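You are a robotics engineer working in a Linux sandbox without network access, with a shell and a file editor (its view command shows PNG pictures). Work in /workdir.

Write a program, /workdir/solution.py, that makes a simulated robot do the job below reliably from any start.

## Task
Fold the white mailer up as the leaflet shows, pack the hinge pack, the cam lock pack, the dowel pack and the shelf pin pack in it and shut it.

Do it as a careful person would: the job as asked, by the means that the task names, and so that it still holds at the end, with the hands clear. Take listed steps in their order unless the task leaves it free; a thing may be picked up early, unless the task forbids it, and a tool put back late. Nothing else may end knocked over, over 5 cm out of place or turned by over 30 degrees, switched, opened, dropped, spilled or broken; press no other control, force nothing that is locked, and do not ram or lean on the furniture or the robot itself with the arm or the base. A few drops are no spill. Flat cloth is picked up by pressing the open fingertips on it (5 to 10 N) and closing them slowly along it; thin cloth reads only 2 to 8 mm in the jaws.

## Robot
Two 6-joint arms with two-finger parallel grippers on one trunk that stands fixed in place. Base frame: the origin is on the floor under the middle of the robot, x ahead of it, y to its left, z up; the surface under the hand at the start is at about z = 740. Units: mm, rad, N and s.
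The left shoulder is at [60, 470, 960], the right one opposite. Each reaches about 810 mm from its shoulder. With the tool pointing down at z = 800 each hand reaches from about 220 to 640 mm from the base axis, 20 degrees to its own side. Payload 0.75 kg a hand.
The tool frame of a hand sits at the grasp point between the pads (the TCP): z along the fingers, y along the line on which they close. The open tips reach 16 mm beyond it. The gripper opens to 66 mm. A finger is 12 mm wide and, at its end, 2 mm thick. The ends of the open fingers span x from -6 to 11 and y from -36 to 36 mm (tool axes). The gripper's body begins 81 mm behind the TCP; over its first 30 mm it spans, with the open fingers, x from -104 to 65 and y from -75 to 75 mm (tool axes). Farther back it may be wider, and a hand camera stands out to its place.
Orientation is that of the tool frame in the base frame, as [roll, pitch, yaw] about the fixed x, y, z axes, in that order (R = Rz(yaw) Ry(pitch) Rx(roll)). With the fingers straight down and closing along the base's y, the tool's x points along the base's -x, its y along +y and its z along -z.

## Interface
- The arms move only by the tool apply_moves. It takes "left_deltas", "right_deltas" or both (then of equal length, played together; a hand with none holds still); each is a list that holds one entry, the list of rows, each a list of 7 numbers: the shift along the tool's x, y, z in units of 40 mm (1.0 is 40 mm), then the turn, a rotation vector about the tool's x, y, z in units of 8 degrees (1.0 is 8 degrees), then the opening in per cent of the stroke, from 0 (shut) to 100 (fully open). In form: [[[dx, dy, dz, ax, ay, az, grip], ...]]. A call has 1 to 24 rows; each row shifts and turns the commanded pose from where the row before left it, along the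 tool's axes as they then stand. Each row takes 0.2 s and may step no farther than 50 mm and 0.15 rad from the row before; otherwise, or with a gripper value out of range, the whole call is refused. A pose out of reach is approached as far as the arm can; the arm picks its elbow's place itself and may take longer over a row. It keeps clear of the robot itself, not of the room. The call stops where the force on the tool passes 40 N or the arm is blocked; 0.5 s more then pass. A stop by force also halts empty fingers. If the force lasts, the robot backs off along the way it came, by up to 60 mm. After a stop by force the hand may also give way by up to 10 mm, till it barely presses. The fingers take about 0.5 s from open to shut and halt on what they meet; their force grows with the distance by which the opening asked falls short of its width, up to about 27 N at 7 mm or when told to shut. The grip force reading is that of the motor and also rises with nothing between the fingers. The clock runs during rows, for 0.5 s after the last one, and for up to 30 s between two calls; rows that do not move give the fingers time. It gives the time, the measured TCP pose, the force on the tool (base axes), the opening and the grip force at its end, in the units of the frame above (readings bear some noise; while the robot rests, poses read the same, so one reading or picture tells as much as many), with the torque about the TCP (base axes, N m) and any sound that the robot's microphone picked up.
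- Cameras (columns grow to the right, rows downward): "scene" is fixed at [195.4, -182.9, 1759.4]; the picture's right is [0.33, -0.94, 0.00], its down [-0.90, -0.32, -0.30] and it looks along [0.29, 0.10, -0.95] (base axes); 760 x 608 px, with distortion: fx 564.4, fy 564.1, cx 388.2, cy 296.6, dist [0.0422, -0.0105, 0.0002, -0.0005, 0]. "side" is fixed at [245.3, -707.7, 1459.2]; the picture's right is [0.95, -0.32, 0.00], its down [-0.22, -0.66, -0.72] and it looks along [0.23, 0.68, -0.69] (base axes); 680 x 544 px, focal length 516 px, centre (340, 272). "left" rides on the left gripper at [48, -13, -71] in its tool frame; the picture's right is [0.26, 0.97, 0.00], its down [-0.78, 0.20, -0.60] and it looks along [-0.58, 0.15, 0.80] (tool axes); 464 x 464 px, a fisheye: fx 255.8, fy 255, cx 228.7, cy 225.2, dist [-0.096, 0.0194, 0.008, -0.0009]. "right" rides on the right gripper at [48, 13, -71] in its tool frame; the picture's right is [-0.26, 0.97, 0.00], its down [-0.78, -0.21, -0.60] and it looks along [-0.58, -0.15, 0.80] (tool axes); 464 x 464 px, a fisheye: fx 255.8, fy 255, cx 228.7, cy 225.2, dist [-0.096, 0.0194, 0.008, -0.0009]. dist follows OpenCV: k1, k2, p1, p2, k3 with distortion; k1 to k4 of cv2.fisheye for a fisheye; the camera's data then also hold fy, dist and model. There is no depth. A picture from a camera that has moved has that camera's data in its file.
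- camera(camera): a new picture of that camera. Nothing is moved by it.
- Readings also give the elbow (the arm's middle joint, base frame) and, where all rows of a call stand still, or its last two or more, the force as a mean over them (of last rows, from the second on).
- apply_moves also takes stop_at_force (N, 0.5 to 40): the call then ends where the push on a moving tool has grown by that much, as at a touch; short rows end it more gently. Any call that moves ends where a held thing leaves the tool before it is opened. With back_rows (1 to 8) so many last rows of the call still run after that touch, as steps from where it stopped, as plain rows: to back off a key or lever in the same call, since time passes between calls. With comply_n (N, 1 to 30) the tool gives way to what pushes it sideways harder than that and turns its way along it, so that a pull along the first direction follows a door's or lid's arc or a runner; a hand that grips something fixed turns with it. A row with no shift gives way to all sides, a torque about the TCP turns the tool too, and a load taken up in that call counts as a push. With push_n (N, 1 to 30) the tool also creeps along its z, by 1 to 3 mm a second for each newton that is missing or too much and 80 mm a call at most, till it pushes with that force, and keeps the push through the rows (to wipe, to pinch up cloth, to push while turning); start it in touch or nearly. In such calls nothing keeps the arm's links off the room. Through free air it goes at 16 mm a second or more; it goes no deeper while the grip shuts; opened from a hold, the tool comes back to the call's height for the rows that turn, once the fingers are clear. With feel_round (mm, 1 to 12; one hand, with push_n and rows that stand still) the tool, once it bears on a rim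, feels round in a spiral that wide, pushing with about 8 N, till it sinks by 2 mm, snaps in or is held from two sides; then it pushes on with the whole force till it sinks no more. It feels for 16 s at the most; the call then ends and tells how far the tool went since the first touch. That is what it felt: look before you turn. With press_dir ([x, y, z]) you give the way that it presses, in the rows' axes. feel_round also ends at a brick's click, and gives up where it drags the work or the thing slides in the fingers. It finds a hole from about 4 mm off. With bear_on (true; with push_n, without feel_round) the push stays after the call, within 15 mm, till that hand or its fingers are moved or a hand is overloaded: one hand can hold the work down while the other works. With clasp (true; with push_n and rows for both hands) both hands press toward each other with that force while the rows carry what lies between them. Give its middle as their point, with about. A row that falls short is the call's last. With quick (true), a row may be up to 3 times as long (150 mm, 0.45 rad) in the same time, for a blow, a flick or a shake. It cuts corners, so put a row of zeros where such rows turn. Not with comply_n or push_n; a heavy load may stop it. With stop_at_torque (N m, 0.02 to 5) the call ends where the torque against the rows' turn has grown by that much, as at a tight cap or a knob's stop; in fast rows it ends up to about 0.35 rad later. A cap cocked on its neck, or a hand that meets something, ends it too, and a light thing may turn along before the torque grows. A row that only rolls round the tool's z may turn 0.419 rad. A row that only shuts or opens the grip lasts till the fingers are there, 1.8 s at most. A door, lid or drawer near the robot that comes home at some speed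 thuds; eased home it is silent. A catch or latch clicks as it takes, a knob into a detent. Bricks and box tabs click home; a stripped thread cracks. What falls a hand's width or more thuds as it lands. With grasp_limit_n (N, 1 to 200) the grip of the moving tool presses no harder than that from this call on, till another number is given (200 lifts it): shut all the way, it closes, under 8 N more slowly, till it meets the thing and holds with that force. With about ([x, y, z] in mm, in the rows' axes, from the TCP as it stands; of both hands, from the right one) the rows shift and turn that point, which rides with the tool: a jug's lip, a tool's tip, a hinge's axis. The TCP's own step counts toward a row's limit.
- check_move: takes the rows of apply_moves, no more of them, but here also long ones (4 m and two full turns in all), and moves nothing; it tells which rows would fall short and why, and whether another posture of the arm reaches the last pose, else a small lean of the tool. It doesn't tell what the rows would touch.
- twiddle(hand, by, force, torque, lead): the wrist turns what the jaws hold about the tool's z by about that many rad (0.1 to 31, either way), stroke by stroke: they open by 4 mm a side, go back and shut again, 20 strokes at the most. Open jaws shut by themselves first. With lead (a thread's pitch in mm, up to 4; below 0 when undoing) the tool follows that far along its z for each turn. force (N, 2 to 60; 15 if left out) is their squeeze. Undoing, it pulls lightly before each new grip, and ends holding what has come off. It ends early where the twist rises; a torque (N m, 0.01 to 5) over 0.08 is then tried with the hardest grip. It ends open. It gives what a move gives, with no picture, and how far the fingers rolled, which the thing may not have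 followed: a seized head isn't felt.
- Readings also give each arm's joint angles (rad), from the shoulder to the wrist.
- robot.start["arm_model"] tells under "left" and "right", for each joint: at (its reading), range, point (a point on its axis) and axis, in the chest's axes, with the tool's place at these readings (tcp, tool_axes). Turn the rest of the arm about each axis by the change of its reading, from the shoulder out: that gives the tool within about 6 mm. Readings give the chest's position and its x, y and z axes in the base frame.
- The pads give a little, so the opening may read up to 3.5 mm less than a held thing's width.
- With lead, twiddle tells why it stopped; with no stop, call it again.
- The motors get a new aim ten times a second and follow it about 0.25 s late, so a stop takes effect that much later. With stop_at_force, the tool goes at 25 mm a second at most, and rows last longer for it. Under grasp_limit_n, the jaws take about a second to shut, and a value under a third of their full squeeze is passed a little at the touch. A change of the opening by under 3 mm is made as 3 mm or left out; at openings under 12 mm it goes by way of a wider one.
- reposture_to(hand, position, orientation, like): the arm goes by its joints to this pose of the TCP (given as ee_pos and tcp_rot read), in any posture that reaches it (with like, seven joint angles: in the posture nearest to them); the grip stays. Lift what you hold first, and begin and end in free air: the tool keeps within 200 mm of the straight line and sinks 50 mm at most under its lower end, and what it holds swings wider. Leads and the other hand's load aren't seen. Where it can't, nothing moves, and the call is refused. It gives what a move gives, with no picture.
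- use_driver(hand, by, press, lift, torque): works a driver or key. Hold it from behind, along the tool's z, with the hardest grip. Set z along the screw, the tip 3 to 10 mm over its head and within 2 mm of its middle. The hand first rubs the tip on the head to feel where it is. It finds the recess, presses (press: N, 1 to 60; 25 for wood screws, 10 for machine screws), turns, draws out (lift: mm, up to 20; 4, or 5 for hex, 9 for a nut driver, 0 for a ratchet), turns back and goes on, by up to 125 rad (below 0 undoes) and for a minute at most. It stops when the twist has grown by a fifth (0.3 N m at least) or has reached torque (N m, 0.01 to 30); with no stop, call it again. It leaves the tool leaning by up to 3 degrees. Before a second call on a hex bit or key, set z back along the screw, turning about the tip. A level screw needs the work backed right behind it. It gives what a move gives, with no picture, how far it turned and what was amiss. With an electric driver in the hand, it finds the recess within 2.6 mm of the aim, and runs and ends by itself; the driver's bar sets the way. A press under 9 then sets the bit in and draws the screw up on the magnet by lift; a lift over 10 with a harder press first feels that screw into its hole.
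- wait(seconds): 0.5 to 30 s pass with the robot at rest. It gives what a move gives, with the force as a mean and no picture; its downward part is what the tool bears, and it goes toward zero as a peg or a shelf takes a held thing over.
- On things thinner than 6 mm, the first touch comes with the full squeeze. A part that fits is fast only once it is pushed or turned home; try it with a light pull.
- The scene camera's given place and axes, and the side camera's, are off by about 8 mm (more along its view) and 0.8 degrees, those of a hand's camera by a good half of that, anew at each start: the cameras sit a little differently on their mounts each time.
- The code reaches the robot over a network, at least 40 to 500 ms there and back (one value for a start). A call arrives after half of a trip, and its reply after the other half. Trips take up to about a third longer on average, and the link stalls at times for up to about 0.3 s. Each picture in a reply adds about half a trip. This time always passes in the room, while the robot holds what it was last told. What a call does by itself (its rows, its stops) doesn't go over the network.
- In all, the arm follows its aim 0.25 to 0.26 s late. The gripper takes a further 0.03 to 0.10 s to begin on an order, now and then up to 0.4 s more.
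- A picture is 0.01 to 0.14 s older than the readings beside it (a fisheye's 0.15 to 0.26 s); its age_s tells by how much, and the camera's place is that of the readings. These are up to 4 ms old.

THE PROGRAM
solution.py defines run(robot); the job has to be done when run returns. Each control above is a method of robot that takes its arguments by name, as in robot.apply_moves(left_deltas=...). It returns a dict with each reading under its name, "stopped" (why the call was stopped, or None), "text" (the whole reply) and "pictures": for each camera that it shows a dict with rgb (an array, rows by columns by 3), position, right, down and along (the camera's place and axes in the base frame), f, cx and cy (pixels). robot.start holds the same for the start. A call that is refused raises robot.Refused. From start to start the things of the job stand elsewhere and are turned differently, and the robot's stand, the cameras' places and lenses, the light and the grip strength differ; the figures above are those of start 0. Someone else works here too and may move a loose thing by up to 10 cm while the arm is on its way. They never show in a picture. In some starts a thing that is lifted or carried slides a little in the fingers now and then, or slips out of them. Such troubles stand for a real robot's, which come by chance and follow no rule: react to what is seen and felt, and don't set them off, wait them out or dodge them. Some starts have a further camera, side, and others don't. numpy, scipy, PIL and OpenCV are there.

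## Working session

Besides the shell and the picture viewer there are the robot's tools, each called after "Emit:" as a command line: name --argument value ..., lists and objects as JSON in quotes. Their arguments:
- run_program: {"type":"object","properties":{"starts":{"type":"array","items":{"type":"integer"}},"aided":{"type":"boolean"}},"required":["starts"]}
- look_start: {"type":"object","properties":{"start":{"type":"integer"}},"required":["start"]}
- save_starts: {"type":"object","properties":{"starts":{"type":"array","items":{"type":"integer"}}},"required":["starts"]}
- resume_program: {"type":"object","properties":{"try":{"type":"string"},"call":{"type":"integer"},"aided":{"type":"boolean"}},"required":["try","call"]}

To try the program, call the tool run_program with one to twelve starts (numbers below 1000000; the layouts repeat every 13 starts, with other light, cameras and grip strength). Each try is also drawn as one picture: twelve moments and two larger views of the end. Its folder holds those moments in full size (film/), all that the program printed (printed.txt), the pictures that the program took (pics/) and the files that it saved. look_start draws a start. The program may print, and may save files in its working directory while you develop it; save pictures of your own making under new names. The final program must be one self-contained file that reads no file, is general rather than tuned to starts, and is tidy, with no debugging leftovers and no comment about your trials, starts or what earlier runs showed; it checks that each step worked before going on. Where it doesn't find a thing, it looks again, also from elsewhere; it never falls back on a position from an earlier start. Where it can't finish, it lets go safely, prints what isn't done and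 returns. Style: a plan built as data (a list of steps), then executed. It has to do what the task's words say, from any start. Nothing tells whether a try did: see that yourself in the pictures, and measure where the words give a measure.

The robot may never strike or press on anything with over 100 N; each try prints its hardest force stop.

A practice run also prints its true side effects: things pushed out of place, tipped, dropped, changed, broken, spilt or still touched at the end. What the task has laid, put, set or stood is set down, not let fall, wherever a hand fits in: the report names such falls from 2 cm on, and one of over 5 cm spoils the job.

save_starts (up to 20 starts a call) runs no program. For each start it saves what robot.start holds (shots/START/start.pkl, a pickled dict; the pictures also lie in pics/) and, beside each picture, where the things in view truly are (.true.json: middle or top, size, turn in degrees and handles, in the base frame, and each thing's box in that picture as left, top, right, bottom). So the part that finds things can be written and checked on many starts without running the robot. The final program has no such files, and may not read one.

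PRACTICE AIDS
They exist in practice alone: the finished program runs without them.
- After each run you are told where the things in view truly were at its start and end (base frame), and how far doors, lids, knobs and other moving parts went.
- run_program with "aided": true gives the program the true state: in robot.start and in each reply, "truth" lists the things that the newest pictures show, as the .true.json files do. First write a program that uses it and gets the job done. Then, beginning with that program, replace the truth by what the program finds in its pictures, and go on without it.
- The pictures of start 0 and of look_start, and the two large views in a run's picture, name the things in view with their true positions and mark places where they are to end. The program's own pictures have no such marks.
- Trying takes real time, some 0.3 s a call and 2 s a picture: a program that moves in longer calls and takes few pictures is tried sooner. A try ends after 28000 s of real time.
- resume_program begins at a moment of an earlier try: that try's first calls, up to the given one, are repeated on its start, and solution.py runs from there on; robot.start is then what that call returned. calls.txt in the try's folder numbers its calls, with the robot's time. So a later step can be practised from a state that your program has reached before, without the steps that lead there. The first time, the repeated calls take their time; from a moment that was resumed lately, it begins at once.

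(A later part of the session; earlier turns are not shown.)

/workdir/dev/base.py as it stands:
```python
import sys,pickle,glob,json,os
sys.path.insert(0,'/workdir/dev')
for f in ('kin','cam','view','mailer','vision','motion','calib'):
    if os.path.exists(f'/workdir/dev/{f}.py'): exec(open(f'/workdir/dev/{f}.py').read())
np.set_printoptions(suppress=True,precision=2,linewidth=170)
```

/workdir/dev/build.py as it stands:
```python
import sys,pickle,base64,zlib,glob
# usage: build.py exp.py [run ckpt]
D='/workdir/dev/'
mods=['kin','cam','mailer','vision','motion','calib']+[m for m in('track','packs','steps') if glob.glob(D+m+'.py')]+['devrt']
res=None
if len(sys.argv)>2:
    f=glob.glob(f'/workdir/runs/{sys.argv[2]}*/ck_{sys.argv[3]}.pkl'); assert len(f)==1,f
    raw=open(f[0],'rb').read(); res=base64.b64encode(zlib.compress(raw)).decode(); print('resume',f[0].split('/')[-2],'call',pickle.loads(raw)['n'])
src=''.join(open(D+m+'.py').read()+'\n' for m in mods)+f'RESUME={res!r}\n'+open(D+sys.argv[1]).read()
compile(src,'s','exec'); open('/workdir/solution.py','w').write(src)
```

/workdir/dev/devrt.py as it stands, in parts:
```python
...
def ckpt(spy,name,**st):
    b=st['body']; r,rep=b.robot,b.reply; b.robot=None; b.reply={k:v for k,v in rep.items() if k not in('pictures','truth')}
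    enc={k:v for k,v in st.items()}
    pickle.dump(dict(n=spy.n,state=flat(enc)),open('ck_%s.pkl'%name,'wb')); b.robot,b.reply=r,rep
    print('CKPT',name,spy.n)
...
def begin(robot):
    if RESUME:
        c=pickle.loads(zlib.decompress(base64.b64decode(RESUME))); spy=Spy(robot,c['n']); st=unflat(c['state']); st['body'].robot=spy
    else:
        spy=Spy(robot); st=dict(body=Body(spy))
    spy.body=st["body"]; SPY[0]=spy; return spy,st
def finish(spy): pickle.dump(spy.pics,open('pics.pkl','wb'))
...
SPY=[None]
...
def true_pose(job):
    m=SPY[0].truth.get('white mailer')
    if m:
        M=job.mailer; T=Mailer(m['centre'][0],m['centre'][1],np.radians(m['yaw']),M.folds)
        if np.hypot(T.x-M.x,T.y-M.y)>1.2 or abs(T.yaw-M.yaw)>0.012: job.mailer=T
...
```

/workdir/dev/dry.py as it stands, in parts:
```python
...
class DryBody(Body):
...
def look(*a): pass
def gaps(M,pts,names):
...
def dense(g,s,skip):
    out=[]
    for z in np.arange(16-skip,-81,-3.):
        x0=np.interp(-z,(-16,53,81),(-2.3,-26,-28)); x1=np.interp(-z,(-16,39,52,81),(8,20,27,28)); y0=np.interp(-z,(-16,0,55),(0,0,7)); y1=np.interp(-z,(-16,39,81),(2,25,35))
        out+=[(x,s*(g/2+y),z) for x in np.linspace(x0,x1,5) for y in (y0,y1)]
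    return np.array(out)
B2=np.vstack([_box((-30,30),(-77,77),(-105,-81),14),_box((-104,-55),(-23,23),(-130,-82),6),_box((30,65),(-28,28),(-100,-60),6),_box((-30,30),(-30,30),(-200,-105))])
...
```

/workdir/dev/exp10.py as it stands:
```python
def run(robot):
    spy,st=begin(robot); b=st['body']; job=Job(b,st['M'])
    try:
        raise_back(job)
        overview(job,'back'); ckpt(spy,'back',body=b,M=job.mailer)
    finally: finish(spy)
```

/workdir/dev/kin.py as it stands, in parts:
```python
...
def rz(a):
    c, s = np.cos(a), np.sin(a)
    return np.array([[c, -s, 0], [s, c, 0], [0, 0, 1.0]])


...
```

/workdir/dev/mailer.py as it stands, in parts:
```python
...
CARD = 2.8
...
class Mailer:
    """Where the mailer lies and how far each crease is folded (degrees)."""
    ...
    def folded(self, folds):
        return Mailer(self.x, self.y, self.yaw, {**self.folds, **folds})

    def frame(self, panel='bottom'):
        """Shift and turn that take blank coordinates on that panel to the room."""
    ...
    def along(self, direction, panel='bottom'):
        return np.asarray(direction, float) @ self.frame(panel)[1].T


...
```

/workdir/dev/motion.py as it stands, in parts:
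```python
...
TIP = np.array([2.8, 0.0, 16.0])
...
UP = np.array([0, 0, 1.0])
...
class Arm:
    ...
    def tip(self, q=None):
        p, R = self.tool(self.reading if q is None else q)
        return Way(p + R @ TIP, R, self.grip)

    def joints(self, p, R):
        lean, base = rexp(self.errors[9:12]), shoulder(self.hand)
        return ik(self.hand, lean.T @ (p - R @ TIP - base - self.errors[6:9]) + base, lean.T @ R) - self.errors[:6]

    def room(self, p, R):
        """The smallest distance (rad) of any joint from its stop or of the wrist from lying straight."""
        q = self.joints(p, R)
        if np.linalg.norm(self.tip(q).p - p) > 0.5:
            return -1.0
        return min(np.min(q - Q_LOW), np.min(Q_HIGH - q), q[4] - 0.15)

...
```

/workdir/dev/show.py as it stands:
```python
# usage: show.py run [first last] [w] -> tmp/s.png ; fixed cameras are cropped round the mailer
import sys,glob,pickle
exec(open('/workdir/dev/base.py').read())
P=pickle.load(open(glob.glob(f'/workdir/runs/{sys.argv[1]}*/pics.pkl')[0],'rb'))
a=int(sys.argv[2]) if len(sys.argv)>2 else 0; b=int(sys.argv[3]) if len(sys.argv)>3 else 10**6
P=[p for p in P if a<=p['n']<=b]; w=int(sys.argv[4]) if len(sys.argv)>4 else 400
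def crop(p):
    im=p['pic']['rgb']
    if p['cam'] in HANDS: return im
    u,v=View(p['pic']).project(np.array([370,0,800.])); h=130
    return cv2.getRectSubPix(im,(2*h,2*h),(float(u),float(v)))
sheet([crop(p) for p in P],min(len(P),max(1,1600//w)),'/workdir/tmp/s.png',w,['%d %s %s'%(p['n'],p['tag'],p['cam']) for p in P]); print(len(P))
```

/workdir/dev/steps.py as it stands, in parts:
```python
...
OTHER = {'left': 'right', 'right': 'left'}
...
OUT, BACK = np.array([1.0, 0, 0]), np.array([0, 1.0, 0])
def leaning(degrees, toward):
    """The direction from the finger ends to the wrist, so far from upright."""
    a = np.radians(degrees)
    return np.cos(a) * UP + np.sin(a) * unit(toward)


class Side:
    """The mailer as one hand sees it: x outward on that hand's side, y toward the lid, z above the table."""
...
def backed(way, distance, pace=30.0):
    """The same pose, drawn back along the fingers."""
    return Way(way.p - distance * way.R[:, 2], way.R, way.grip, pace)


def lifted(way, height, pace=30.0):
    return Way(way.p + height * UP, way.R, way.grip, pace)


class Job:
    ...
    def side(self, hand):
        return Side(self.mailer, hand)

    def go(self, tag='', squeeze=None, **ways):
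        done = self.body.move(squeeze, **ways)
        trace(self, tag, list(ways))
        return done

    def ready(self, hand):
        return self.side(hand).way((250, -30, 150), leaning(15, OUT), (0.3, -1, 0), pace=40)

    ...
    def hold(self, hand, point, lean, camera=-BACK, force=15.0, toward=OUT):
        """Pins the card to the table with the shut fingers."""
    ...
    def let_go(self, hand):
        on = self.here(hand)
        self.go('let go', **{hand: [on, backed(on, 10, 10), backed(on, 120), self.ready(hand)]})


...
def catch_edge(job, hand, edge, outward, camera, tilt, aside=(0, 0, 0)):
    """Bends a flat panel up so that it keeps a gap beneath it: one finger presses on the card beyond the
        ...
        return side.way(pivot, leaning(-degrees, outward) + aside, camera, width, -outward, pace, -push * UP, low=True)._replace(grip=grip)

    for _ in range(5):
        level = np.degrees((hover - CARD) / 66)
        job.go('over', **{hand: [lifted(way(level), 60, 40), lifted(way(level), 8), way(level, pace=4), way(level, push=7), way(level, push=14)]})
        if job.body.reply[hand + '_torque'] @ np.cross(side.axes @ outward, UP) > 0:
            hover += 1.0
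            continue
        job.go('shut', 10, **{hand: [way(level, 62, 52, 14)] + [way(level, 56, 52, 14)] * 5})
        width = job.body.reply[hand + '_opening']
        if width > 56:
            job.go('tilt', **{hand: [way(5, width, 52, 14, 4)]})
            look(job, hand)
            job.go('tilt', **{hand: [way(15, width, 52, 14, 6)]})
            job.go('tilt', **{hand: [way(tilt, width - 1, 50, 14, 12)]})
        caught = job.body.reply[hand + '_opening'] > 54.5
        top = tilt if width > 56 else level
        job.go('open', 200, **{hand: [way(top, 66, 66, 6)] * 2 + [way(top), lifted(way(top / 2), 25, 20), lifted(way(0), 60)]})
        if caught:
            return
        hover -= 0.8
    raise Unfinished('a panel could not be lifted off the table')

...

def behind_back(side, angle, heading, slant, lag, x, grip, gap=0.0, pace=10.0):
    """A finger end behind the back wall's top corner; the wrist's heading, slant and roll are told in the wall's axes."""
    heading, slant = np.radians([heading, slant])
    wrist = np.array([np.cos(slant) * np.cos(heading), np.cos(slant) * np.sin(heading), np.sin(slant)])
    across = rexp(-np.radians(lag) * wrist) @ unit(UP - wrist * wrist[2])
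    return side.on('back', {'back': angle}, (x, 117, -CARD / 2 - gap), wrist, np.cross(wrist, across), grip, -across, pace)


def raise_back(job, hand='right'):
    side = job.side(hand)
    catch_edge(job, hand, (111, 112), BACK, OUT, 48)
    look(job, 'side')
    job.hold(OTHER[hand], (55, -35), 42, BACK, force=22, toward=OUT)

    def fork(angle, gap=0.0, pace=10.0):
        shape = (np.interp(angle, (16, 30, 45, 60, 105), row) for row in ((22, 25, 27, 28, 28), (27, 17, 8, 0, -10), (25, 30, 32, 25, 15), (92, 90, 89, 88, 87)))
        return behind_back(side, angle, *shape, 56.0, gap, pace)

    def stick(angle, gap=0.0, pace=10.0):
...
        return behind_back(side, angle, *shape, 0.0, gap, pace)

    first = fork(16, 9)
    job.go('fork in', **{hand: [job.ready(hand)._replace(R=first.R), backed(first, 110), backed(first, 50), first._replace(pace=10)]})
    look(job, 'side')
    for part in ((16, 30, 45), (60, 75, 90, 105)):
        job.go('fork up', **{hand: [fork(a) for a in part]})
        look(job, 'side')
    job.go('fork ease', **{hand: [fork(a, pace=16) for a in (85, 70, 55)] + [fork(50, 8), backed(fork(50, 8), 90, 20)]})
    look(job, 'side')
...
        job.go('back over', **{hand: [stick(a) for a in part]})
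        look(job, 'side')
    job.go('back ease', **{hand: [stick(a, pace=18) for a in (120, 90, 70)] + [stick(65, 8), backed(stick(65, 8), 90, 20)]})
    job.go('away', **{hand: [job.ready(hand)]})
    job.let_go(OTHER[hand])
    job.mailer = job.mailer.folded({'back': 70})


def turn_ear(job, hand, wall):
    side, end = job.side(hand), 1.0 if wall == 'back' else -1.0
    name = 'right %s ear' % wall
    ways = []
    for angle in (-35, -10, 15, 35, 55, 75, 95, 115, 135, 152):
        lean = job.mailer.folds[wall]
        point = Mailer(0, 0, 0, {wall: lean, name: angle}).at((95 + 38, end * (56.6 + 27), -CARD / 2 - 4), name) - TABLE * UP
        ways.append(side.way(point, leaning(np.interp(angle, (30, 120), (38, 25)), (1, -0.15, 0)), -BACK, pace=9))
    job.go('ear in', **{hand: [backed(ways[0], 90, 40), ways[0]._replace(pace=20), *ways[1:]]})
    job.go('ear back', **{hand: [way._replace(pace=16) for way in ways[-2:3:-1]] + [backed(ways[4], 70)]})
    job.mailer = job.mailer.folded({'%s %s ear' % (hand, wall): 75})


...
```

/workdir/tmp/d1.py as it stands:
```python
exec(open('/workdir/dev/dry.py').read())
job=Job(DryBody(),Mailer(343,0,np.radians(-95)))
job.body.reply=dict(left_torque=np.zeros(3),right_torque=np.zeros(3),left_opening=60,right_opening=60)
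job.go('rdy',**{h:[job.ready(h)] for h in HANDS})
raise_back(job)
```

Emit:
resume_program --try "014_start0" --call 41 --aided true

```text
start 0: the program crashed; ended at 142 s after 26 calls; force stops 0; side effects: none; picture: runs/023_start0/film.png
truly, at the start (base frame, mm): white mailer middle [339.0, -84.0, 741.0], turned -121.0 degrees; hinge pack middle [683.0, 164.0, 751.0], turned 13.0 degrees; white mailer inside top [342.0, -86.0, 743.0], turned -121.0 degrees; cam lock pack middle [479.0, 331.0, 749.0], turned 121.0 degrees; dowel pack middle [385.0, -405.0, 749.0], turned -13.0 degrees; shelf pin pack middle [567.0, -364.0, 748.0], turned 8.0 degrees; white mailer left front ear middle [329.0, 62.0, 741.0], turned to -0.0 degrees (shut 90.0, open 0.0); white mailer left outer wall middle [406.0, 25.0, 741.0], turned to -0.0 degrees (shut 90.0, open 0.0); white mailer left wall top middle [423.0, 53.0, 741.0], turned to 0.0 degrees (shut 90.0, open 0.0); white mailer left inner wall middle [440.0, 81.0, 741.0], turned to 0.0 degrees (shut 90.0, open 0.0); white mailer front wall middle [266.0, -39.0, 741.0], turned to 0.0 degrees (shut 90.0, open 0.0); white mailer right back ear middle [348.0, -231.0, 741.0], turned to 0.0 degrees (shut 90.0, open 0.0); white mailer left back ear middle [474.0, -26.0, 741.0], turned to 0.0 degrees (shut 90.0, open 0.0); white mailer right outer wall middle [272.0, -193.0, 741.0], turned to -0.0 degrees (shut 90.0, open 0.0); white mailer right lid wing middle [428.0, -266.0, 741.0], turned to 0.0 degrees (shut 90.0, open 0.0); white mailer back wall middle [412.0, -129.0, 741.0], turned to -0.0 degrees (shut 90.0, open 0.0)
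truly, at the end (base frame, mm): white mailer middle [342.0, 0.0, 742.0], turned -95.0 degrees; hinge pack middle [683.0, 164.0, 751.0], turned 13.0 degrees; white mailer inside top [346.0, 0.0, 743.0], turned -95.0 degrees; cam lock pack middle [479.0, 331.0, 749.0], turned 121.0 degrees; dowel pack middle [385.0, -405.0, 749.0], turned -13.0 degrees; shelf pin pack middle [567.0, -364.0, 748.0], turned 8.0 degrees; white mailer right back ear middle [415.0, -127.0, 742.0], turned to 1.2 degrees (shut 90.0, open 0.0); white mailer right lid wing middle [503.0, -124.0, 742.0], turned to 1.0 degrees (shut 90.0, open 0.0); white mailer right outer wall middle [330.0, -127.0, 742.0], turned to 0.1 degrees (shut 90.0, open 0.0); white mailer right wall top middle [327.0, -160.0, 742.0], turned to 0.5 degrees (shut 90.0, open 0.0); white mailer back wall middle [428.0, -8.0, 741.0], turned to 0.0 degrees (shut 90.0, open 0.0); white mailer right inner wall middle [324.0, -192.0, 742.0], turned to -0.0 degrees (shut 90.0, open 0.0); white mailer lid middle [512.0, -16.0, 742.0], turned to 0.2 degrees (shut 90.0, open 0.0); white mailer right front ear middle [247.0, -111.0, 742.0], turned to 0.4 degrees (shut 90.0, open 0.0); white mailer left inner wall middle [361.0, 192.0, 742.0], turned to 0.0 degrees (shut 90.0, open 0.0); white mailer left wall top middle [358.0, 160.0, 742.0], turned to 0.1 degrees (shut 90.0, open 0.0)
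truly, parts that move: white mailer left front ear turns from 90 (shut) to 0 (open) degrees: -0 at the start, -0 to 0.1 on the way, 0.1 at the end; white mailer left outer wall turns from 90 (shut) to 0 (open) degrees: -0 at the start, -0 to -0 on the way, -0 at the end; white mailer left wall top turns from 90 (shut) to 0 (open) degrees: 0 at the start, 0 to 0.2 on the way, 0.1 at the end; white mailer left inner wall turns from 90 (shut) to 0 (open) degrees: 0 at the start, 0 to 0.1 on the way, 0 at the end; white mailer front wall turns from 90 (shut) to 0 (open) degrees: 0 at the start, 0 to 0.2 on the way, 0.2 at the end; white mailer right back ear turns from 90 (shut) to 0 (open) degrees: 0 at the start, 0 to 6 on the way, 1.2 at the end; white mailer left back ear turns from 90 (shut) to 0 (open) degrees: 0 at the start, 0 to 0.1 on the way, 0.1 at the end; white mailer right outer wall turns from 90 (shut) to 0 (open) degrees: -0 at the start, -0.1 to 0.1 on the way, 0.1 at the end
 M[345.0, -1.0, 742.0] -96.0 t0 rlw=1
48 tilt | r [112.4  66.7  20.8] e[ 1.4 -4.  -6.6] F[-3.7  1.5 12. ] o50  M[343.0, -1.0, 742.0] -95.0 t0 rlw=1
49 open | r [111.7  86.4  63. ] e[0.7 3.4 0.2] F[ 4.6 -4.2  1.5] o66  M[344.0, -1.0, 742.0] -95.0 t0 rlw=1
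50 over | r [111.   85.1   1.1] e[-0.   2.1 -0.2] F[-0.6  0.4 16.5] o66  M[344.0, -1.0, 742.0] -95.0 t0 rlw=1
51 shut | r [111.   83.3   1.2] e[ 0.   5.3 -0.4] F[-4.2  6.8 12.5] o62  M[346.0, 0.0, 742.0] -95.0 t0 rbe=1 rlw=1
52 tilt | r [111.   83.1   4.7] e[ 0.   2.3 -0.9] F[-1.5  5.  15.3] o61  M[346.0, 0.0, 742.0] -95.0 t0 bw=7 rbe=6 rlw=1
54 tilt | r [111.5  78.7   9. ] e[ 0.5 -1.1 -2.3] F[-2.6  1.5 16.3] o54  M[346.0, 0.0, 742.0] -96.0 t0 rlw=1
56 tilt | r [112.   68.8  20.3] e[ 1.  -1.6 -6.5] F[-6.   4.7 10.9] o48  M[347.0, 0.0, 742.0] -96.0 t0 rlw=1
57 open | r [110.4  85.6  63.8] e[-0.6  2.6  1. ] F[ 4.3 -4.2  0.2] o66  M[344.0, 0.0, 742.0] -96.0 t0 rlw=1
58 over | r [109.3  84.7   1.1] e[-1.7  1.8  0.2] F[ 0.4  1.  18. ] o65  M[344.0, 0.0, 742.0] -96.0 t0 rlw=1
59 over | r [109.4  83.8   0.6] e[-1.6  0.8 -0.9] F[ 0.4  1.7 17.3] o65  M[344.0, 0.0, 742.0] -96.0 t0 rlw=1
60 shut | r [110.6  81.4   0.1] e[-0.4  3.5 -1.5] F[-1.4  3.  12.3] o60  M[345.0, 1.0, 742.0] -96.0 t0 rbe=2 rlw=1
61 tilt | r [110.2  82.    4.7] e[-0.8  1.9 -0.9] F[-2.1  2.8 15.2] o60  M[345.0, 1.0, 742.0] -96.0 t0 bw=7 rbe=5 rlw=1
63 tilt | r [110.3  76.5   8. ] e[-0.7 -2.7 -3.1] F[-2.4  1.9 14.6] o51  M[345.0, 1.0, 742.0] -96.0 t0 rbe=1 rlw=1
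65 tilt | r [110.2  67.6  20.9] e[-0.8 -2.3 -5.5] F[-7.1  2.7 12.4] o50  M[343.0, 0.0, 742.0] -96.0 t0 rbe=1 rlw=1
66 open | r [108.9  85.5  63.8] e[-2.1  2.5  1. ] F[ 5.2 -4.4  1.1] o66  M[342.0, 0.0, 742.0] -95.0 t0 rbe=1 rlw=1
67 over | r [109.8  84.3   0.1] e[-1.2  1.4 -0.9] F[ 1.3 -1.4 19.2] o65  M[342.0, 0.0, 742.0] -95.0 t0 rbe=1 rlw=1
Traceback (most recent call last):
  File "solution.py", line 990, in run
    raise_back(job)
    ~~~~~~~~~~^^^^^
  File "solution.py", line 830, in raise_back
    catch_edge(job, hand, (111, 112), BACK, OUT, 48)
    ~~~~~~~~~~^^^^^^^^^^^^^^^^^^^^^^^^^^^^^^^^^^^^^^
  File "solution.py", line 791, in catch_edge
    raise Unfinished('a panel could not be lifted off the table')
<run_path>.Unfinished: a panel could not be lifted off the table
```

```bash
cd /workdir; head -8 runs/023_start0/printed.txt; python3 dev/show.py 023 0 100 520
```

```text
42 over | r [111.4  82.9   0.4] e[ 0.4 -0.1 -1.4] F[-0.3  1.4 15.9] o66  M[343.0, -1.0, 742.0] -95.0 t0 
43 shut | r [112.   81.3   1.4] e[ 1.   3.3 -0.5] F[-3.4  4.4 14.8] o63  M[344.0, -1.0, 742.0] -96.0 t0 rbe=1
44 tilt | r [112.1  81.    4.4] e[ 1.1 -0.4 -1.4] F[-2.   3.2 16.2] o63  M[344.0, -1.0, 742.0] -96.0 t0 bw=6 rbe=5
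46 tilt | r [111.5  74.9   8.1] e[ 0.5 -5.5 -3.3] F[-1.3 -0.5 16.2] o52  M[345.0, -1.0, 742.0] -96.0 t0 rlw=1
48 tilt | r [112.4  66.7  20.8] e[ 1.4 -4.  -6.6] F[-3.7  1.5 12. ] o50  M[343.0, -1.0, 742.0] -95.0 t0 rlw=1
49 open | r [111.7  86.4  63. ] e[0.7 3.4 0.2] F[ 4.6 -4.2  1.5] o66  M[344.0, -1.0, 742.0] -95.0 t0 rlw=1
50 over | r [111.   85.1   1.1] e[-0.   2.1 -0.2] F[-0.6  0.4 16.5] o66  M[344.0, -1.0, 742.0] -95.0 t0 rlw=1
51 shut | r [111.   83.3   1.2] e[ 0.   5.3 -0.4] F[-4.2  6.8 12.5] o62  M[346.0, 0.0, 742.0] -95.0 t0 rbe=1 rlw=1
3
```

View /workdir/tmp/s.png

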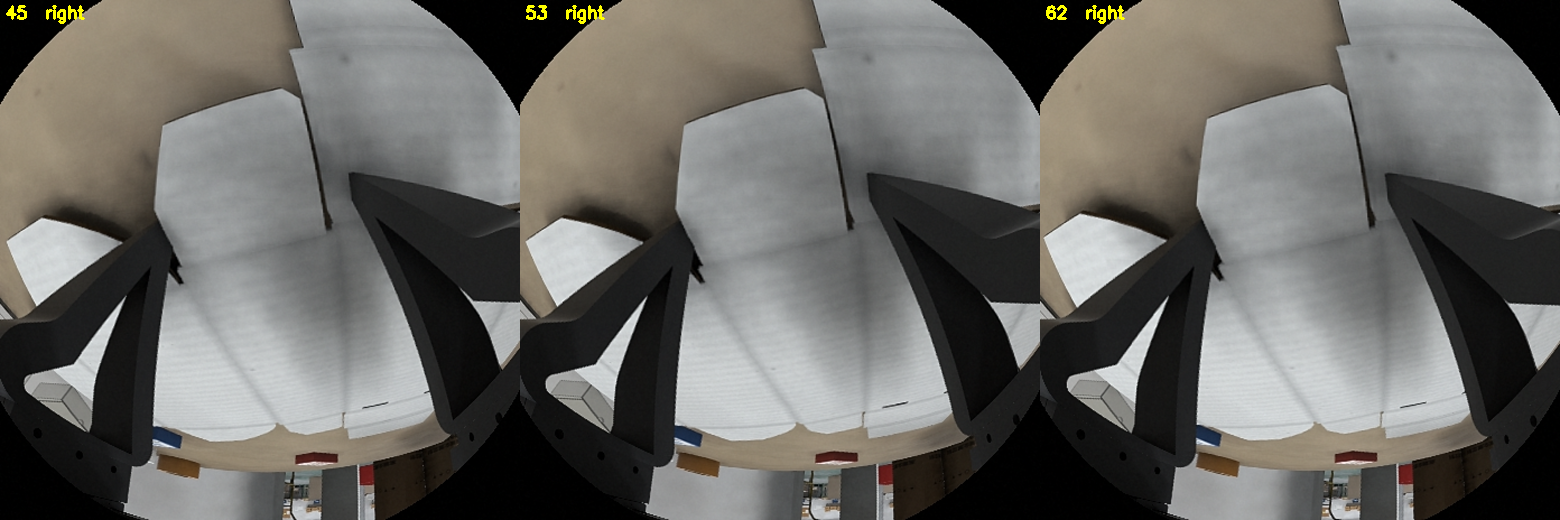

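```bash
cd /workdir/dev; cat > exp13.py <<'E'
def run(robot):
    spy,st=begin(robot); b=st['body']; job=Job(b,st['M']); hand='right'
    global trace
    quiet=lambda *a:None
    trace=quiet
    def ang(n): return spy.truth.get(n,{}).get('now',np.nan)
    try:
        for edge,outward,camera,limit,force,hover in (((111,112),BACK,OUT,10,14,0.7),((111,112),BACK,OUT,22,14,0.7),((111,112),BACK,OUT,4,14,0.7)):
            true_pose(job); side=job.side(hand); pivot=np.array([*edge,CARD])-61*outward
            def way(degrees,width=66.0,grip=66.0,push=0.0,pace=8.0):
                return side.way(pivot,leaning(-degrees,outward),camera,width,-outward,pace,-push*UP,low=True)._replace(grip=grip)
            level=np.degrees((hover-CARD)/66)
            job.go('over',200,**{hand:[lifted(way(level),60,40),lifted(way(level),8),way(level,pace=4),way(level,push=7),way(level,push=force)]})
            job.go('shut',limit,**{hand:[way(level,62,52,force)]+[way(level,58,52,force)]*5})
            w=b.reply[hand+'_opening']; print('limit',limit,'w',w)
            for d in (2,4,6,8,10,13,16,20,25):
                job.go('',**{hand:[way(d,w,52,force,4)]}); a=b.arms[hand]; t=a.tip(); o=b.reply[hand+'_opening']; P,R=job.mailer.frame()
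                s=np.sign(t.R[:,1]@R[:,1]); out=R.T@(t.p+s*t.R[:,1]*o/2-P)+[0,0,1.4]
                print(' ',d,'o%.1f g%.1f'%(o,b.reply[hand+'_grip_force']),'tip',out[1:],'tilt %.1f'%np.degrees(np.arcsin(s*t.R[2,1])),'F',R.T@b.reply[hand+'_ft_force'],'bw',ang('back wall'),'ear',ang('right back ear'))
                if o<55: break
            job.go('open',200,**{hand:[way(d,66,66,6)]*2+[way(d),lifted(way(d/2),25,20),lifted(way(0),60)]})
    finally: finish(spy)
E
python3 build.py exp13.py 014 slid
```

```text
resume 014_start0 call 41
```

Emit:
resume_program --try "014_start0" --call 41 --aided true

```text
start 0: the program ran to its end; ended at 120 s after 25 calls; force stops 0; side effects: none; picture: runs/024_start0/film.png
truly, at the start (base frame, mm): white mailer middle [339.0, -84.0, 741.0], turned -121.0 degrees; hinge pack middle [683.0, 164.0, 751.0], turned 13.0 degrees; white mailer inside top [342.0, -86.0, 743.0], turned -121.0 degrees; cam lock pack middle [479.0, 331.0, 749.0], turned 121.0 degrees; dowel pack middle [385.0, -405.0, 749.0], turned -13.0 degrees; shelf pin pack middle [567.0, -364.0, 748.0], turned 8.0 degrees; white mailer left front ear middle [329.0, 62.0, 741.0], turned to -0.0 degrees (shut 90.0, open 0.0); white mailer left outer wall middle [406.0, 25.0, 741.0], turned to -0.0 degrees (shut 90.0, open 0.0); white mailer left wall top middle [423.0, 53.0, 741.0], turned to 0.0 degrees (shut 90.0, open 0.0); white mailer left inner wall middle [440.0, 81.0, 741.0], turned to 0.0 degrees (shut 90.0, open 0.0); white mailer front wall middle [266.0, -39.0, 741.0], turned to 0.0 degrees (shut 90.0, open 0.0); white mailer right back ear middle [348.0, -231.0, 741.0], turned to 0.0 degrees (shut 90.0, open 0.0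); white mailer left back ear middle [474.0, -26.0, 741.0], turned to 0.0 degrees (shut 90.0, open 0.0); white mailer right outer wall middle [272.0, -193.0, 741.0], turned to -0.0 degrees (shut 90.0, open 0.0); white mailer right lid wing middle [428.0, -266.0, 741.0], turned to 0.0 degrees (shut 90.0, open 0.0); white mailer back wall middle [412.0, -129.0, 741.0], turned to -0.0 degrees (shut 90.0, open 0.0)
truly, at the end (base frame, mm): white mailer middle [339.0, 0.0, 742.0], turned -97.0 degrees; hinge pack middle [683.0, 164.0, 751.0], turned 13.0 degrees; white mailer inside top [343.0, 0.0, 743.0], turned -97.0 degrees; cam lock pack middle [479.0, 331.0, 749.0], turned 121.0 degrees; dowel pack middle [385.0, -405.0, 749.0], turned -13.0 degrees; shelf pin pack middle [567.0, -364.0, 748.0], turned 8.0 degrees; white mailer right back ear middle [409.0, -129.0, 742.0], turned to 0.5 degrees (shut 90.0, open 0.0); white mailer right lid wing middle [496.0, -128.0, 742.0], turned to 0.0 degrees (shut 90.0, open 0.0); white mailer right outer wall middle [324.0, -127.0, 742.0], turned to -0.0 degrees (shut 90.0, open 0.0); white mailer right wall top middle [320.0, -159.0, 742.0], turned to 0.4 degrees (shut 90.0, open 0.0); white mailer back wall middle [424.0, -10.0, 742.0], turned to 0.0 degrees (shut 90.0, open 0.0); white mailer right inner wall middle [316.0, -191.0, 742.0], turned to 0.0 degrees (shut 90.0, open 0.0); white mailer lid middle [508.0, -20.0, 742.0], turned to -0.0 degrees (shut 90.0, open 0.0); white mailer left inner wall middle [361.0, 192.0, 742.0], turned to 0.1 degrees (shut 90.0, open 0.0); white mailer right front ear middle [241.0, -109.0, 742.0], turned to 0.3 degrees (shut 90.0, open 0.0); white mailer left wall top middle [358.0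, 160.0, 742.0], turned to 0.1 degrees (shut 90.0, open 0.0)
truly, parts that move: white mailer left front ear turns from 90 (shut) to 0 (open) degrees: -0 at the start, -0 to 0.1 on the way, 0.1 at the end; white mailer left outer wall turns from 90 (shut) to 0 (open) degrees: -0 at the start, -0 to -0 on the way, -0 at the end; white mailer left wall top turns from 90 (shut) to 0 (open) degrees: 0 at the start, 0 to 0.2 on the way, 0.1 at the end; white mailer left inner wall turns from 90 (shut) to 0 (open) degrees: 0 at the start, 0 to 0.1 on the way, 0.1 at the end; white mailer front wall turns from 90 (shut) to 0 (open) degrees: 0 at the start, 0 to 0 on the way, 0 at the end; white mailer right back ear turns from 90 (shut) to 0 (open) degrees: 0 at the start, 0 to 12.1 on the way, 0.5 at the end; white mailer left back ear turns from 90 (shut) to 0 (open) degrees: 0 at the start, 0 to 0.1 on the way, 0.1 at the end; white mailer right outer wall turns from 90 (shut) to 0 (open) degrees: -0 at the start, -0 to -0 on the way, -0 at the end
limit 10 w 61.8
  2 o61.8 g8.4 tip [113.2   4.1] tilt 1.6 F [-1.2  3.2 16.3] bw 3.9 ear 2.8
  4 o61.4 g7.7 tip [112.7   6.2] tilt 3.6 F [-3.6  3.7 14. ] bw 5.6 ear 5.3
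  6 o61.4 g9.0 tip [112.5   7.8] tilt 5.5 F [-2.9  4.5 15. ] bw 7.3 ear 7.0
  8 o61.4 g8.1 tip [112.1   9.3] tilt 7.3 F [-2.1  3.6 14.1] bw 9.1 ear 8.2
  10 o61.1 g8.1 tip [111.7  12. ] tilt 9.4 F [-2.7  4.7 13.9] bw 10.6 ear 10.4
  13 o53.4 g0.1 tip [103.6  12.9] tilt 12.0 F [-2.   0.2 15.7] bw 0.2 ear 0.1
limit 22 w 55.4
  2 o55.4 g7.5 tip [109.9   3.3] tilt 1.7 F [-4.3  5.2 13.9] bw 4.2 ear 3.3
  4 o55.0 g7.4 tip [109.9   6.2] tilt 3.6 F [-4.1  6.5 13.9] bw 5.9 ear 4.7
  6 o55.0 g7.5 tip [109.7   7.5] tilt 5.6 F [-5.3  5.1 13.9] bw 7.6 ear 6.2
  8 o55.0 g7.6 tip [108.8   9.4] tilt 7.5 F [-5.3  5.2 14. ] bw 9.1 ear 8.1
  10 o55.0 g7.4 tip [109.1  11.3] tilt 9.5 F [-4.7  4.7 13.5] bw 10.7 ear 9.8
  13 o55.0 g6.9 tip [108.3  14.7] tilt 12.6 F [-3.6  4.8 12.9] bw 12.5 ear 12.1
  16 o51.5 g0.0 tip [103.8  15.1] tilt 15.1 F [-5.2  4.2 14. ] bw 0.1 ear 0.2
limit 4 w 60.2
  2 o60.2 g3.5 tip [112.1   3.7] tilt 1.3 F [-3.3  3.9 15.9] bw 3.3 ear 3.9
  4 o60.2 g2.7 tip [111.9   5.5] tilt 3.1 F [-3.3  3.2 15.1] bw 4.7 ear 5.5
  6 o52.2 g0.0 tip [104.1   6.6] tilt 5.1 F [-1.1  1.4 16.6] bw 0.0 ear 0.5
```

```bash
cd /workdir/dev; python3 - <<'E'
s=open('steps.py').read()
s=s.replace("def behind_back(side, angle, heading, slant, lag, x, grip, gap=0.0, pace=10.0):","def behind_back(side, angle, heading, slant, lag, x, y, grip, gap=0.0, pace=10.0):").replace("(x, 117, -CARD / 2 - gap)","(x, y, -CARD / 2 - gap)")
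s=s.replace("""            job.go('tilt', **{hand: [way(5, width, 52, 14, 4)]})
            look(job, hand)
            job.go('tilt', **{hand: [way(15, width, 52, 14, 6)]})
            job.go('tilt', **{hand: [way(tilt, width - 1, 50, 14, 12)]})""","""            job.go('tilt', **{hand: [way(8, width, 52, 16, 6), way(tilt, width - 1, 50, 16, 12)]})""")
s=s.replace("job.go('shut', 10, **{hand: [way(level, 62, 52, 14)] + [way(level, 56, 52, 14)] * 5})","job.go('shut', 9, **{hand: [way(level, 62, 52, 16)] + [way(level, 59, 52, 16)] * 5})")
open('steps.py','w').write(s)
E
cat > ../tmp/o2.py <<'E'
exec(open('/workdir/dev/dry.py').read())
b=DryBody(); hand='right'; a=b.arms[hand]; g=56
M=Mailer(336,0,-np.pi/2); side=Side(M,hand)
for flip in (0,180):
  x=np.array([0,33,flip,105.])
  for th in (8,20,32,45,60,75,90,105):
    M0=M.folded({'back':th})
    def parts(x):
        w=behind_back(side,th,x[0],x[1],x[2]-flip,84,x[3],g)
        if flip: w=w._replace(R=w.R@rz(np.pi),p=w.p)
        p=w.p-w.R@TIP; n=M0.along(UP,'back'); s=np.sign(w.R[:,1]@n)
        up=p+dense(g,s,0)@w.R.T; lo=p+dense(g,-s,9)@w.R.T; bo=p+B2@w.R.T
        P,R=M0.frame('back'); l=(lo-P)@R; Mt=M0.folded({'right back ear':max(10,x[1])}); names=['back','lid','right wing','right back ear']
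        front=lo[l[:,2]>-3]
        return dict(up=min(gaps(Mt,up,names).values()),wing=6+(min(gaps(Mt,front,['right wing','lid']).values()) if len(front) else 9),body=min(gaps(Mt,bo,names).values()),tab=min(bo[:,2].min(),up[:,2].min())-743,room=40*a.room(w.p,w.R)),w
    x0=x.copy()
    def cost(x):
        d=parts(x)[0]; return sum(max(0,14-v)**2 for v in d.values())+0.003*(x[2]-flip)**2+0.3*(x[3]-106)**2+0.005*np.sum((x-x0)**2)+0.01*(x[1]-np.interp(th,(8,60,100),(33,5,-15)))**2
    x=minimize(cost,x,method='Nelder-Mead',options=dict(maxfev=250,initial_simplex=np.vstack([x,x+np.diag([6,6,8,3])]))).x
    d,w=parts(x); print(flip,th,(x-[0,0,flip,0]).round(),{k:round(v) for k,v in d.items()},a.joints(w.p,w.R).round(1))
E
python3 ../tmp/o2.py
```

```text
0 8 [-19.  36.   4. 105.] {'up': 42, 'wing': 14, 'body': 14, 'tab': 14, 'room': 17} [ 0.6  0.7  1.9  2.3  0.6 -1.2]
0 20 [-20.  39.   4. 105.] {'up': 40, 'wing': 14, 'body': 16, 'tab': 14, 'room': 14} [ 0.7  0.7  2.   2.7  0.6 -1.6]
0 32 [-12.  38.  10. 104.] {'up': 40, 'wing': 13, 'body': 16, 'tab': 14, 'room': 14} [ 0.7  0.7  2.   2.7  0.7 -1.8]
0 45 [ -5.  35.  16. 103.] {'up': 40, 'wing': 12, 'body': 17, 'tab': 14, 'room': 14} [ 0.7  0.7  2.1  2.7  0.9 -2. ]
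0 60 [  2.  31.  16. 102.] {'up': 42, 'wing': 12, 'body': 17, 'tab': 14, 'room': 14} [ 0.7  0.7  2.1  2.7  1.  -2.3]
0 75 [ 13.   0.  23. 105.] {'up': 45, 'wing': 14, 'body': 16, 'tab': 14, 'room': 17} [ 0.5  0.8  1.9  1.9  1.2 -2.1]
0 90 [ 18. -10.  15. 106.] {'up': 39, 'wing': 16, 'body': 19, 'tab': 14, 'room': 18} [ 0.5  0.8  1.9  1.7  1.2 -2.3]
0 105 [ 18. -14.  10. 106.] {'up': 38, 'wing': 16, 'body': 20, 'tab': 14, 'room': 14} [ 0.5  0.7  2.   1.7  1.1 -2.7]
180 8 [-16.  36.   3. 105.] {'up': 42, 'wing': 13, 'body': 23, 'tab': 14, 'room': 17} [0.6 0.7 1.9 2.2 0.6 2. ]
180 20 [-19.  39.   6. 105.] {'up': 40, 'wing': 14, 'body': 22, 'tab': 14, 'room': 15} [0.7 0.7 2.  2.7 0.6 1.5]
180 32 [-11.  38.  11. 104.] {'up': 39, 'wing': 13, 'body': 26, 'tab': 14, 'room': 14} [0.7 0.7 2.  2.7 0.7 1.3]
180 45 [ -3.  36.  14. 103.] {'up': 40, 'wing': 13, 'body': 31, 'tab': 14, 'room': 14} [0.7 0.7 2.1 2.7 0.8 1.1]
180 60 [  8.  27.  29. 102.] {'up': 38, 'wing': 12, 'body': 20, 'tab': 14, 'room': 21} [0.7 0.7 2.1 2.5 0.9 1.2]
180 75 [ 12.  26.  45. 102.] {'up': 30, 'wing': 12, 'body': 14, 'tab': 14, 'room': 18} [0.7 0.7 2.2 2.6 1.  1.1]
180 90 [ 19.  17.  55. 104.] {'up': 24, 'wing': 13, 'body': 1, 'tab': 13, 'room': 22} [0.7 0.7 2.2 2.5 1.  1.1]
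180 105 [ 26.  -2.  53. 104.] {'up': 13, 'wing': 13, 'body': 1, 'tab': 14, 'room': 24} [0.6 0.6 2.1 2.1 0.9 1.1]
```

```bash
cd /workdir/dev; python3 - <<'E'
s=open('steps.py').read()
i=s.index("def raise_back("); j=s.index("def turn_ear(")
s=s[:i]+'''def raise_back(job, hand='right'):
    side = job.side(hand)
    catch_edge(job, hand, (147, 78), OUT, -BACK, 32, -0.2 * BACK)
    job.hold(OTHER[hand], (-30, -15), 28, OUT, force=28, toward=(1, -1, 0))

    def fork(angle, x=84.0, gap=0.0, pace=10.0):
        shape = (np.interp(angle, (8, 32, 45, 60, 75, 90, 105), row) for row in (
            (-10, -6, 0, 8, 14, 19, 20), (36, 32, 24, 12, 0, -10, -14), (0, 10, 16, 20, 22, 15, 10)))
        return behind_back(side, angle, *shape, x, np.interp(angle, (45, 90), (102, 107)), 56.0, gap, pace)

    def low(x, z=3.3, pace=6.0):
        return fork(0, x, -z, pace)

    def stick(angle, gap=0.0, pace=10.0):
        shape = (np.interp(angle, (50, 70, 90, 120, 145), row) for row in ((28, 28, 27, 24, 22), (9, -6, -26, -40, -47), (15, 25, 45, 70, 80), (86, 84, 82, 80, 80)))
        return behind_back(side, angle, *shape, 116, 0.0, gap, pace)

    job.go('under', **{hand: [low(175, 50, 35), low(156, 8, 15), low(150, 5), low(130), low(102)]})
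    job.go('lift', **{hand: [fork(a, 102, -3) for a in (10, 25, 42)]})
    look(job, 'side')
    job.go('dip', **{hand: [fork(a, 102, -3, 14) for a in (25, 10)] + [low(102, 4.5), low(84, 4.5)]})
    look(job, 'side')
    for part in ((12, 30), (45,), (60,), (75,), (90,), (105,)):
        job.go('fork up', **{hand: [fork(a) for a in part]})
    look(job, 'side')
    job.go('fork ease', **{hand: [fork(a, pace=16) for a in (85, 70, 55)] + [fork(50, 84, 8), backed(fork(50, 84, 8), 90, 20)]})
    look(job, 'side')
    job.go('behind', **{hand: [backed(stick(50, 8), 80), stick(50, 8, 15)]})
    for part in ((55, 70, 90), (105, 120), (133,), (145,)):
        job.go('back over', **{hand: [stick(a) for a in part]})
        look(job, 'side')
    job.go('back ease', **{hand: [stick(a, pace=18) for a in (120, 90, 70)] + [stick(65, 8), backed(stick(65, 8), 90, 20)]})
    job.go('away', **{hand: [job.ready(hand)]})
    job.let_go(OTHER[hand])
    job.mailer = job.mailer.folded({'back': 70})


'''+s[j:]
s=s.replace("""    job.go('behind', **{hand: [backed(stick(50, 8), 80)""","""    ckpt(SPY[0], 'half', body=job.body, M=job.mailer)
    job.hold(OTHER[hand], (150, -20), 25, -BACK, force=28)
    job.go('behind', **{hand: [backed(stick(50, 8), 80)""")
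open('steps.py','w').write(s)
E
echo "def ckpt(*a,**k): pass
SPY=[0]" >> dry.py
python3 ../tmp/d1.py; python3 build.py exp10.py 014 slid
```

```text
rdy          l+r rows   7 room 0.82(j2) step 0.11 table 212 plat  94 hands 390 body - fingers -
over         r rows  12 room 0.53(j1) step 0.14 table  64 plat  88 hands 259 body - fingers -
shut         r rows   6 room 0.52(j1) step 0.01 table  64 plat 124 hands 282 body - fingers -
tilt         r rows  25 room 0.16(j1) step 0.05 table  56 plat 104 hands 193 body - fingers -
open         r rows  11 room 0.17(j1) step 0.11 table  58 plat 107 hands 194 body - fingers -
hold         l rows  20 room 0.37(j4) step 0.09 table  43 plat  23 hands  27 body - fingers -
under        r rows  30 room 0.51(j1) step 0.18 table  21 plat 118 hands  40 body - fingers -
lift         r rows  29 room 0.52(j1) step 0.04 table  10 plat  86 hands  55 body - fingers -
dip          r rows  34 room 0.50(j1) step 0.05 table  11 plat  87 hands  56 body - fingers -
fork up      r rows  25 room 0.47(j3) step 0.04 table  13 plat  87 hands  53 body - fingers -
fork up      r rows   7 room 0.48(j3) step 0.03 table   7 plat  88 hands  44 body - fingers -
fork up      r rows   9 room 0.45(j1) step 0.03 table   7 plat  91 hands  45 body - fingers -
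fork up      r rows   9 room 0.45(j1) step 0.03 table  11 plat 100 hands  57 body - fingers -
fork up      r rows  12 room 0.46(j1) step 0.02 table  18 plat 113 hands  51 body - fingers -
fork up      r rows  10 room 0.32(j5) step 0.04 table  20 plat 101 hands  51 body - fingers -
fork ease    r rows  30 room 0.37(j5) step 0.06 table   1 plat  81 hands  50 body - fingers -
hold         l rows  29 room 0.37(j4) step 0.08 table  43 plat  23 hands  96 body - fingers -
behind       r rows  14 room 0.40(j1) step 0.13 table  15 plat  99 hands 238 body - fingers -
back over    r rows  13 room 0.38(j1) step 0.03 table  18 plat 137 hands 214 body - fingers -
back over    r rows   7 room 0.40(j1) step 0.03 table  31 plat 140 hands 209 body - fingers -
back over    r rows   5 room 0.51(j1) step 0.03 table  48 plat 122 hands 206 body - fingers -
back over    r rows   5 room 0.58(j1) step 0.03 table  50 plat 101 hands 191 body - fingers -
back ease    r rows  20 room 0.38(j1) step 0.07 table  21 plat 110 hands 197 body - fingers -
away         r rows  13 room 0.57(j1) step 0.15 table  69 plat  94 hands 304 body - fingers -
let go       l rows  10 room 0.48(j4) step 0.10 table  59 plat  95 hands 346 body - fingers -
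resume 014_start0 call 41
```

```bash
cd /workdir/dev; python3 - <<'E'
s=open('steps.py').read()
s=s.replace("(-10, -6, 0, 8, 14, 19, 20), (36, 32, 24, 12, 0, -10, -14)","(-10, -5, 2, 10, 15, 19, 20), (36, 33, 26, 14, 2, -10, -14)")
s=s.replace("[fork(50, 84, 8), backed(fork(50, 84, 8), 90, 20)]","[fork(50, 84, 3), backed(fork(50, 84, 3), 90, 20)]")
s=s.replace("    job.hold(OTHER[hand], (-30, -15)","    job.go('aside', **{hand: [job.ready(hand)._replace(grip=56.0)]})\n    job.hold(OTHER[hand], (-30, -15)")
open('steps.py','w').write(s)
E
python3 ../tmp/d1.py | cut -c1-90 | sed -n 6,18p; python3 build.py exp10.py 014 slid
```

```text
aside        r rows   6 room 0.74(j1) step 0.14 table 143 plat  88 hands 274 body - finger
hold         l rows  20 room 0.37(j4) step 0.09 table  43 plat  23 hands 125 body - finger
under        r rows  27 room 0.51(j1) step 0.15 table  21 plat  94 hands  85 body - finger
lift         r rows  28 room 0.52(j1) step 0.04 table  14 plat  85 hands  52 body - finger
dip          r rows  33 room 0.50(j1) step 0.05 table  15 plat  87 hands  54 body - finger
fork up      r rows  24 room 0.49(j3) step 0.04 table  15 plat  88 hands  53 body - finger
fork up      r rows   7 room 0.50(j3) step 0.03 table  12 plat  88 hands  41 body - finger
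fork up      r rows   9 room 0.48(j1) step 0.03 table  12 plat  91 hands  41 body - finger
fork up      r rows   9 room 0.48(j1) step 0.03 table  16 plat  96 hands  55 body - finger
fork up      r rows  12 room 0.48(j1) step 0.02 table  19 plat 108 hands  51 body - finger
fork up      r rows  10 room 0.32(j5) step 0.04 table  20 plat 101 hands  51 body - finger
fork ease    r rows  30 room 0.37(j5) step 0.06 table  10 plat  81 hands  45 body - finger
hold         l rows  29 room 0.37(j4) step 0.08 table  43 plat  23 hands  89 body - finger
resume 014_start0 call 41
```

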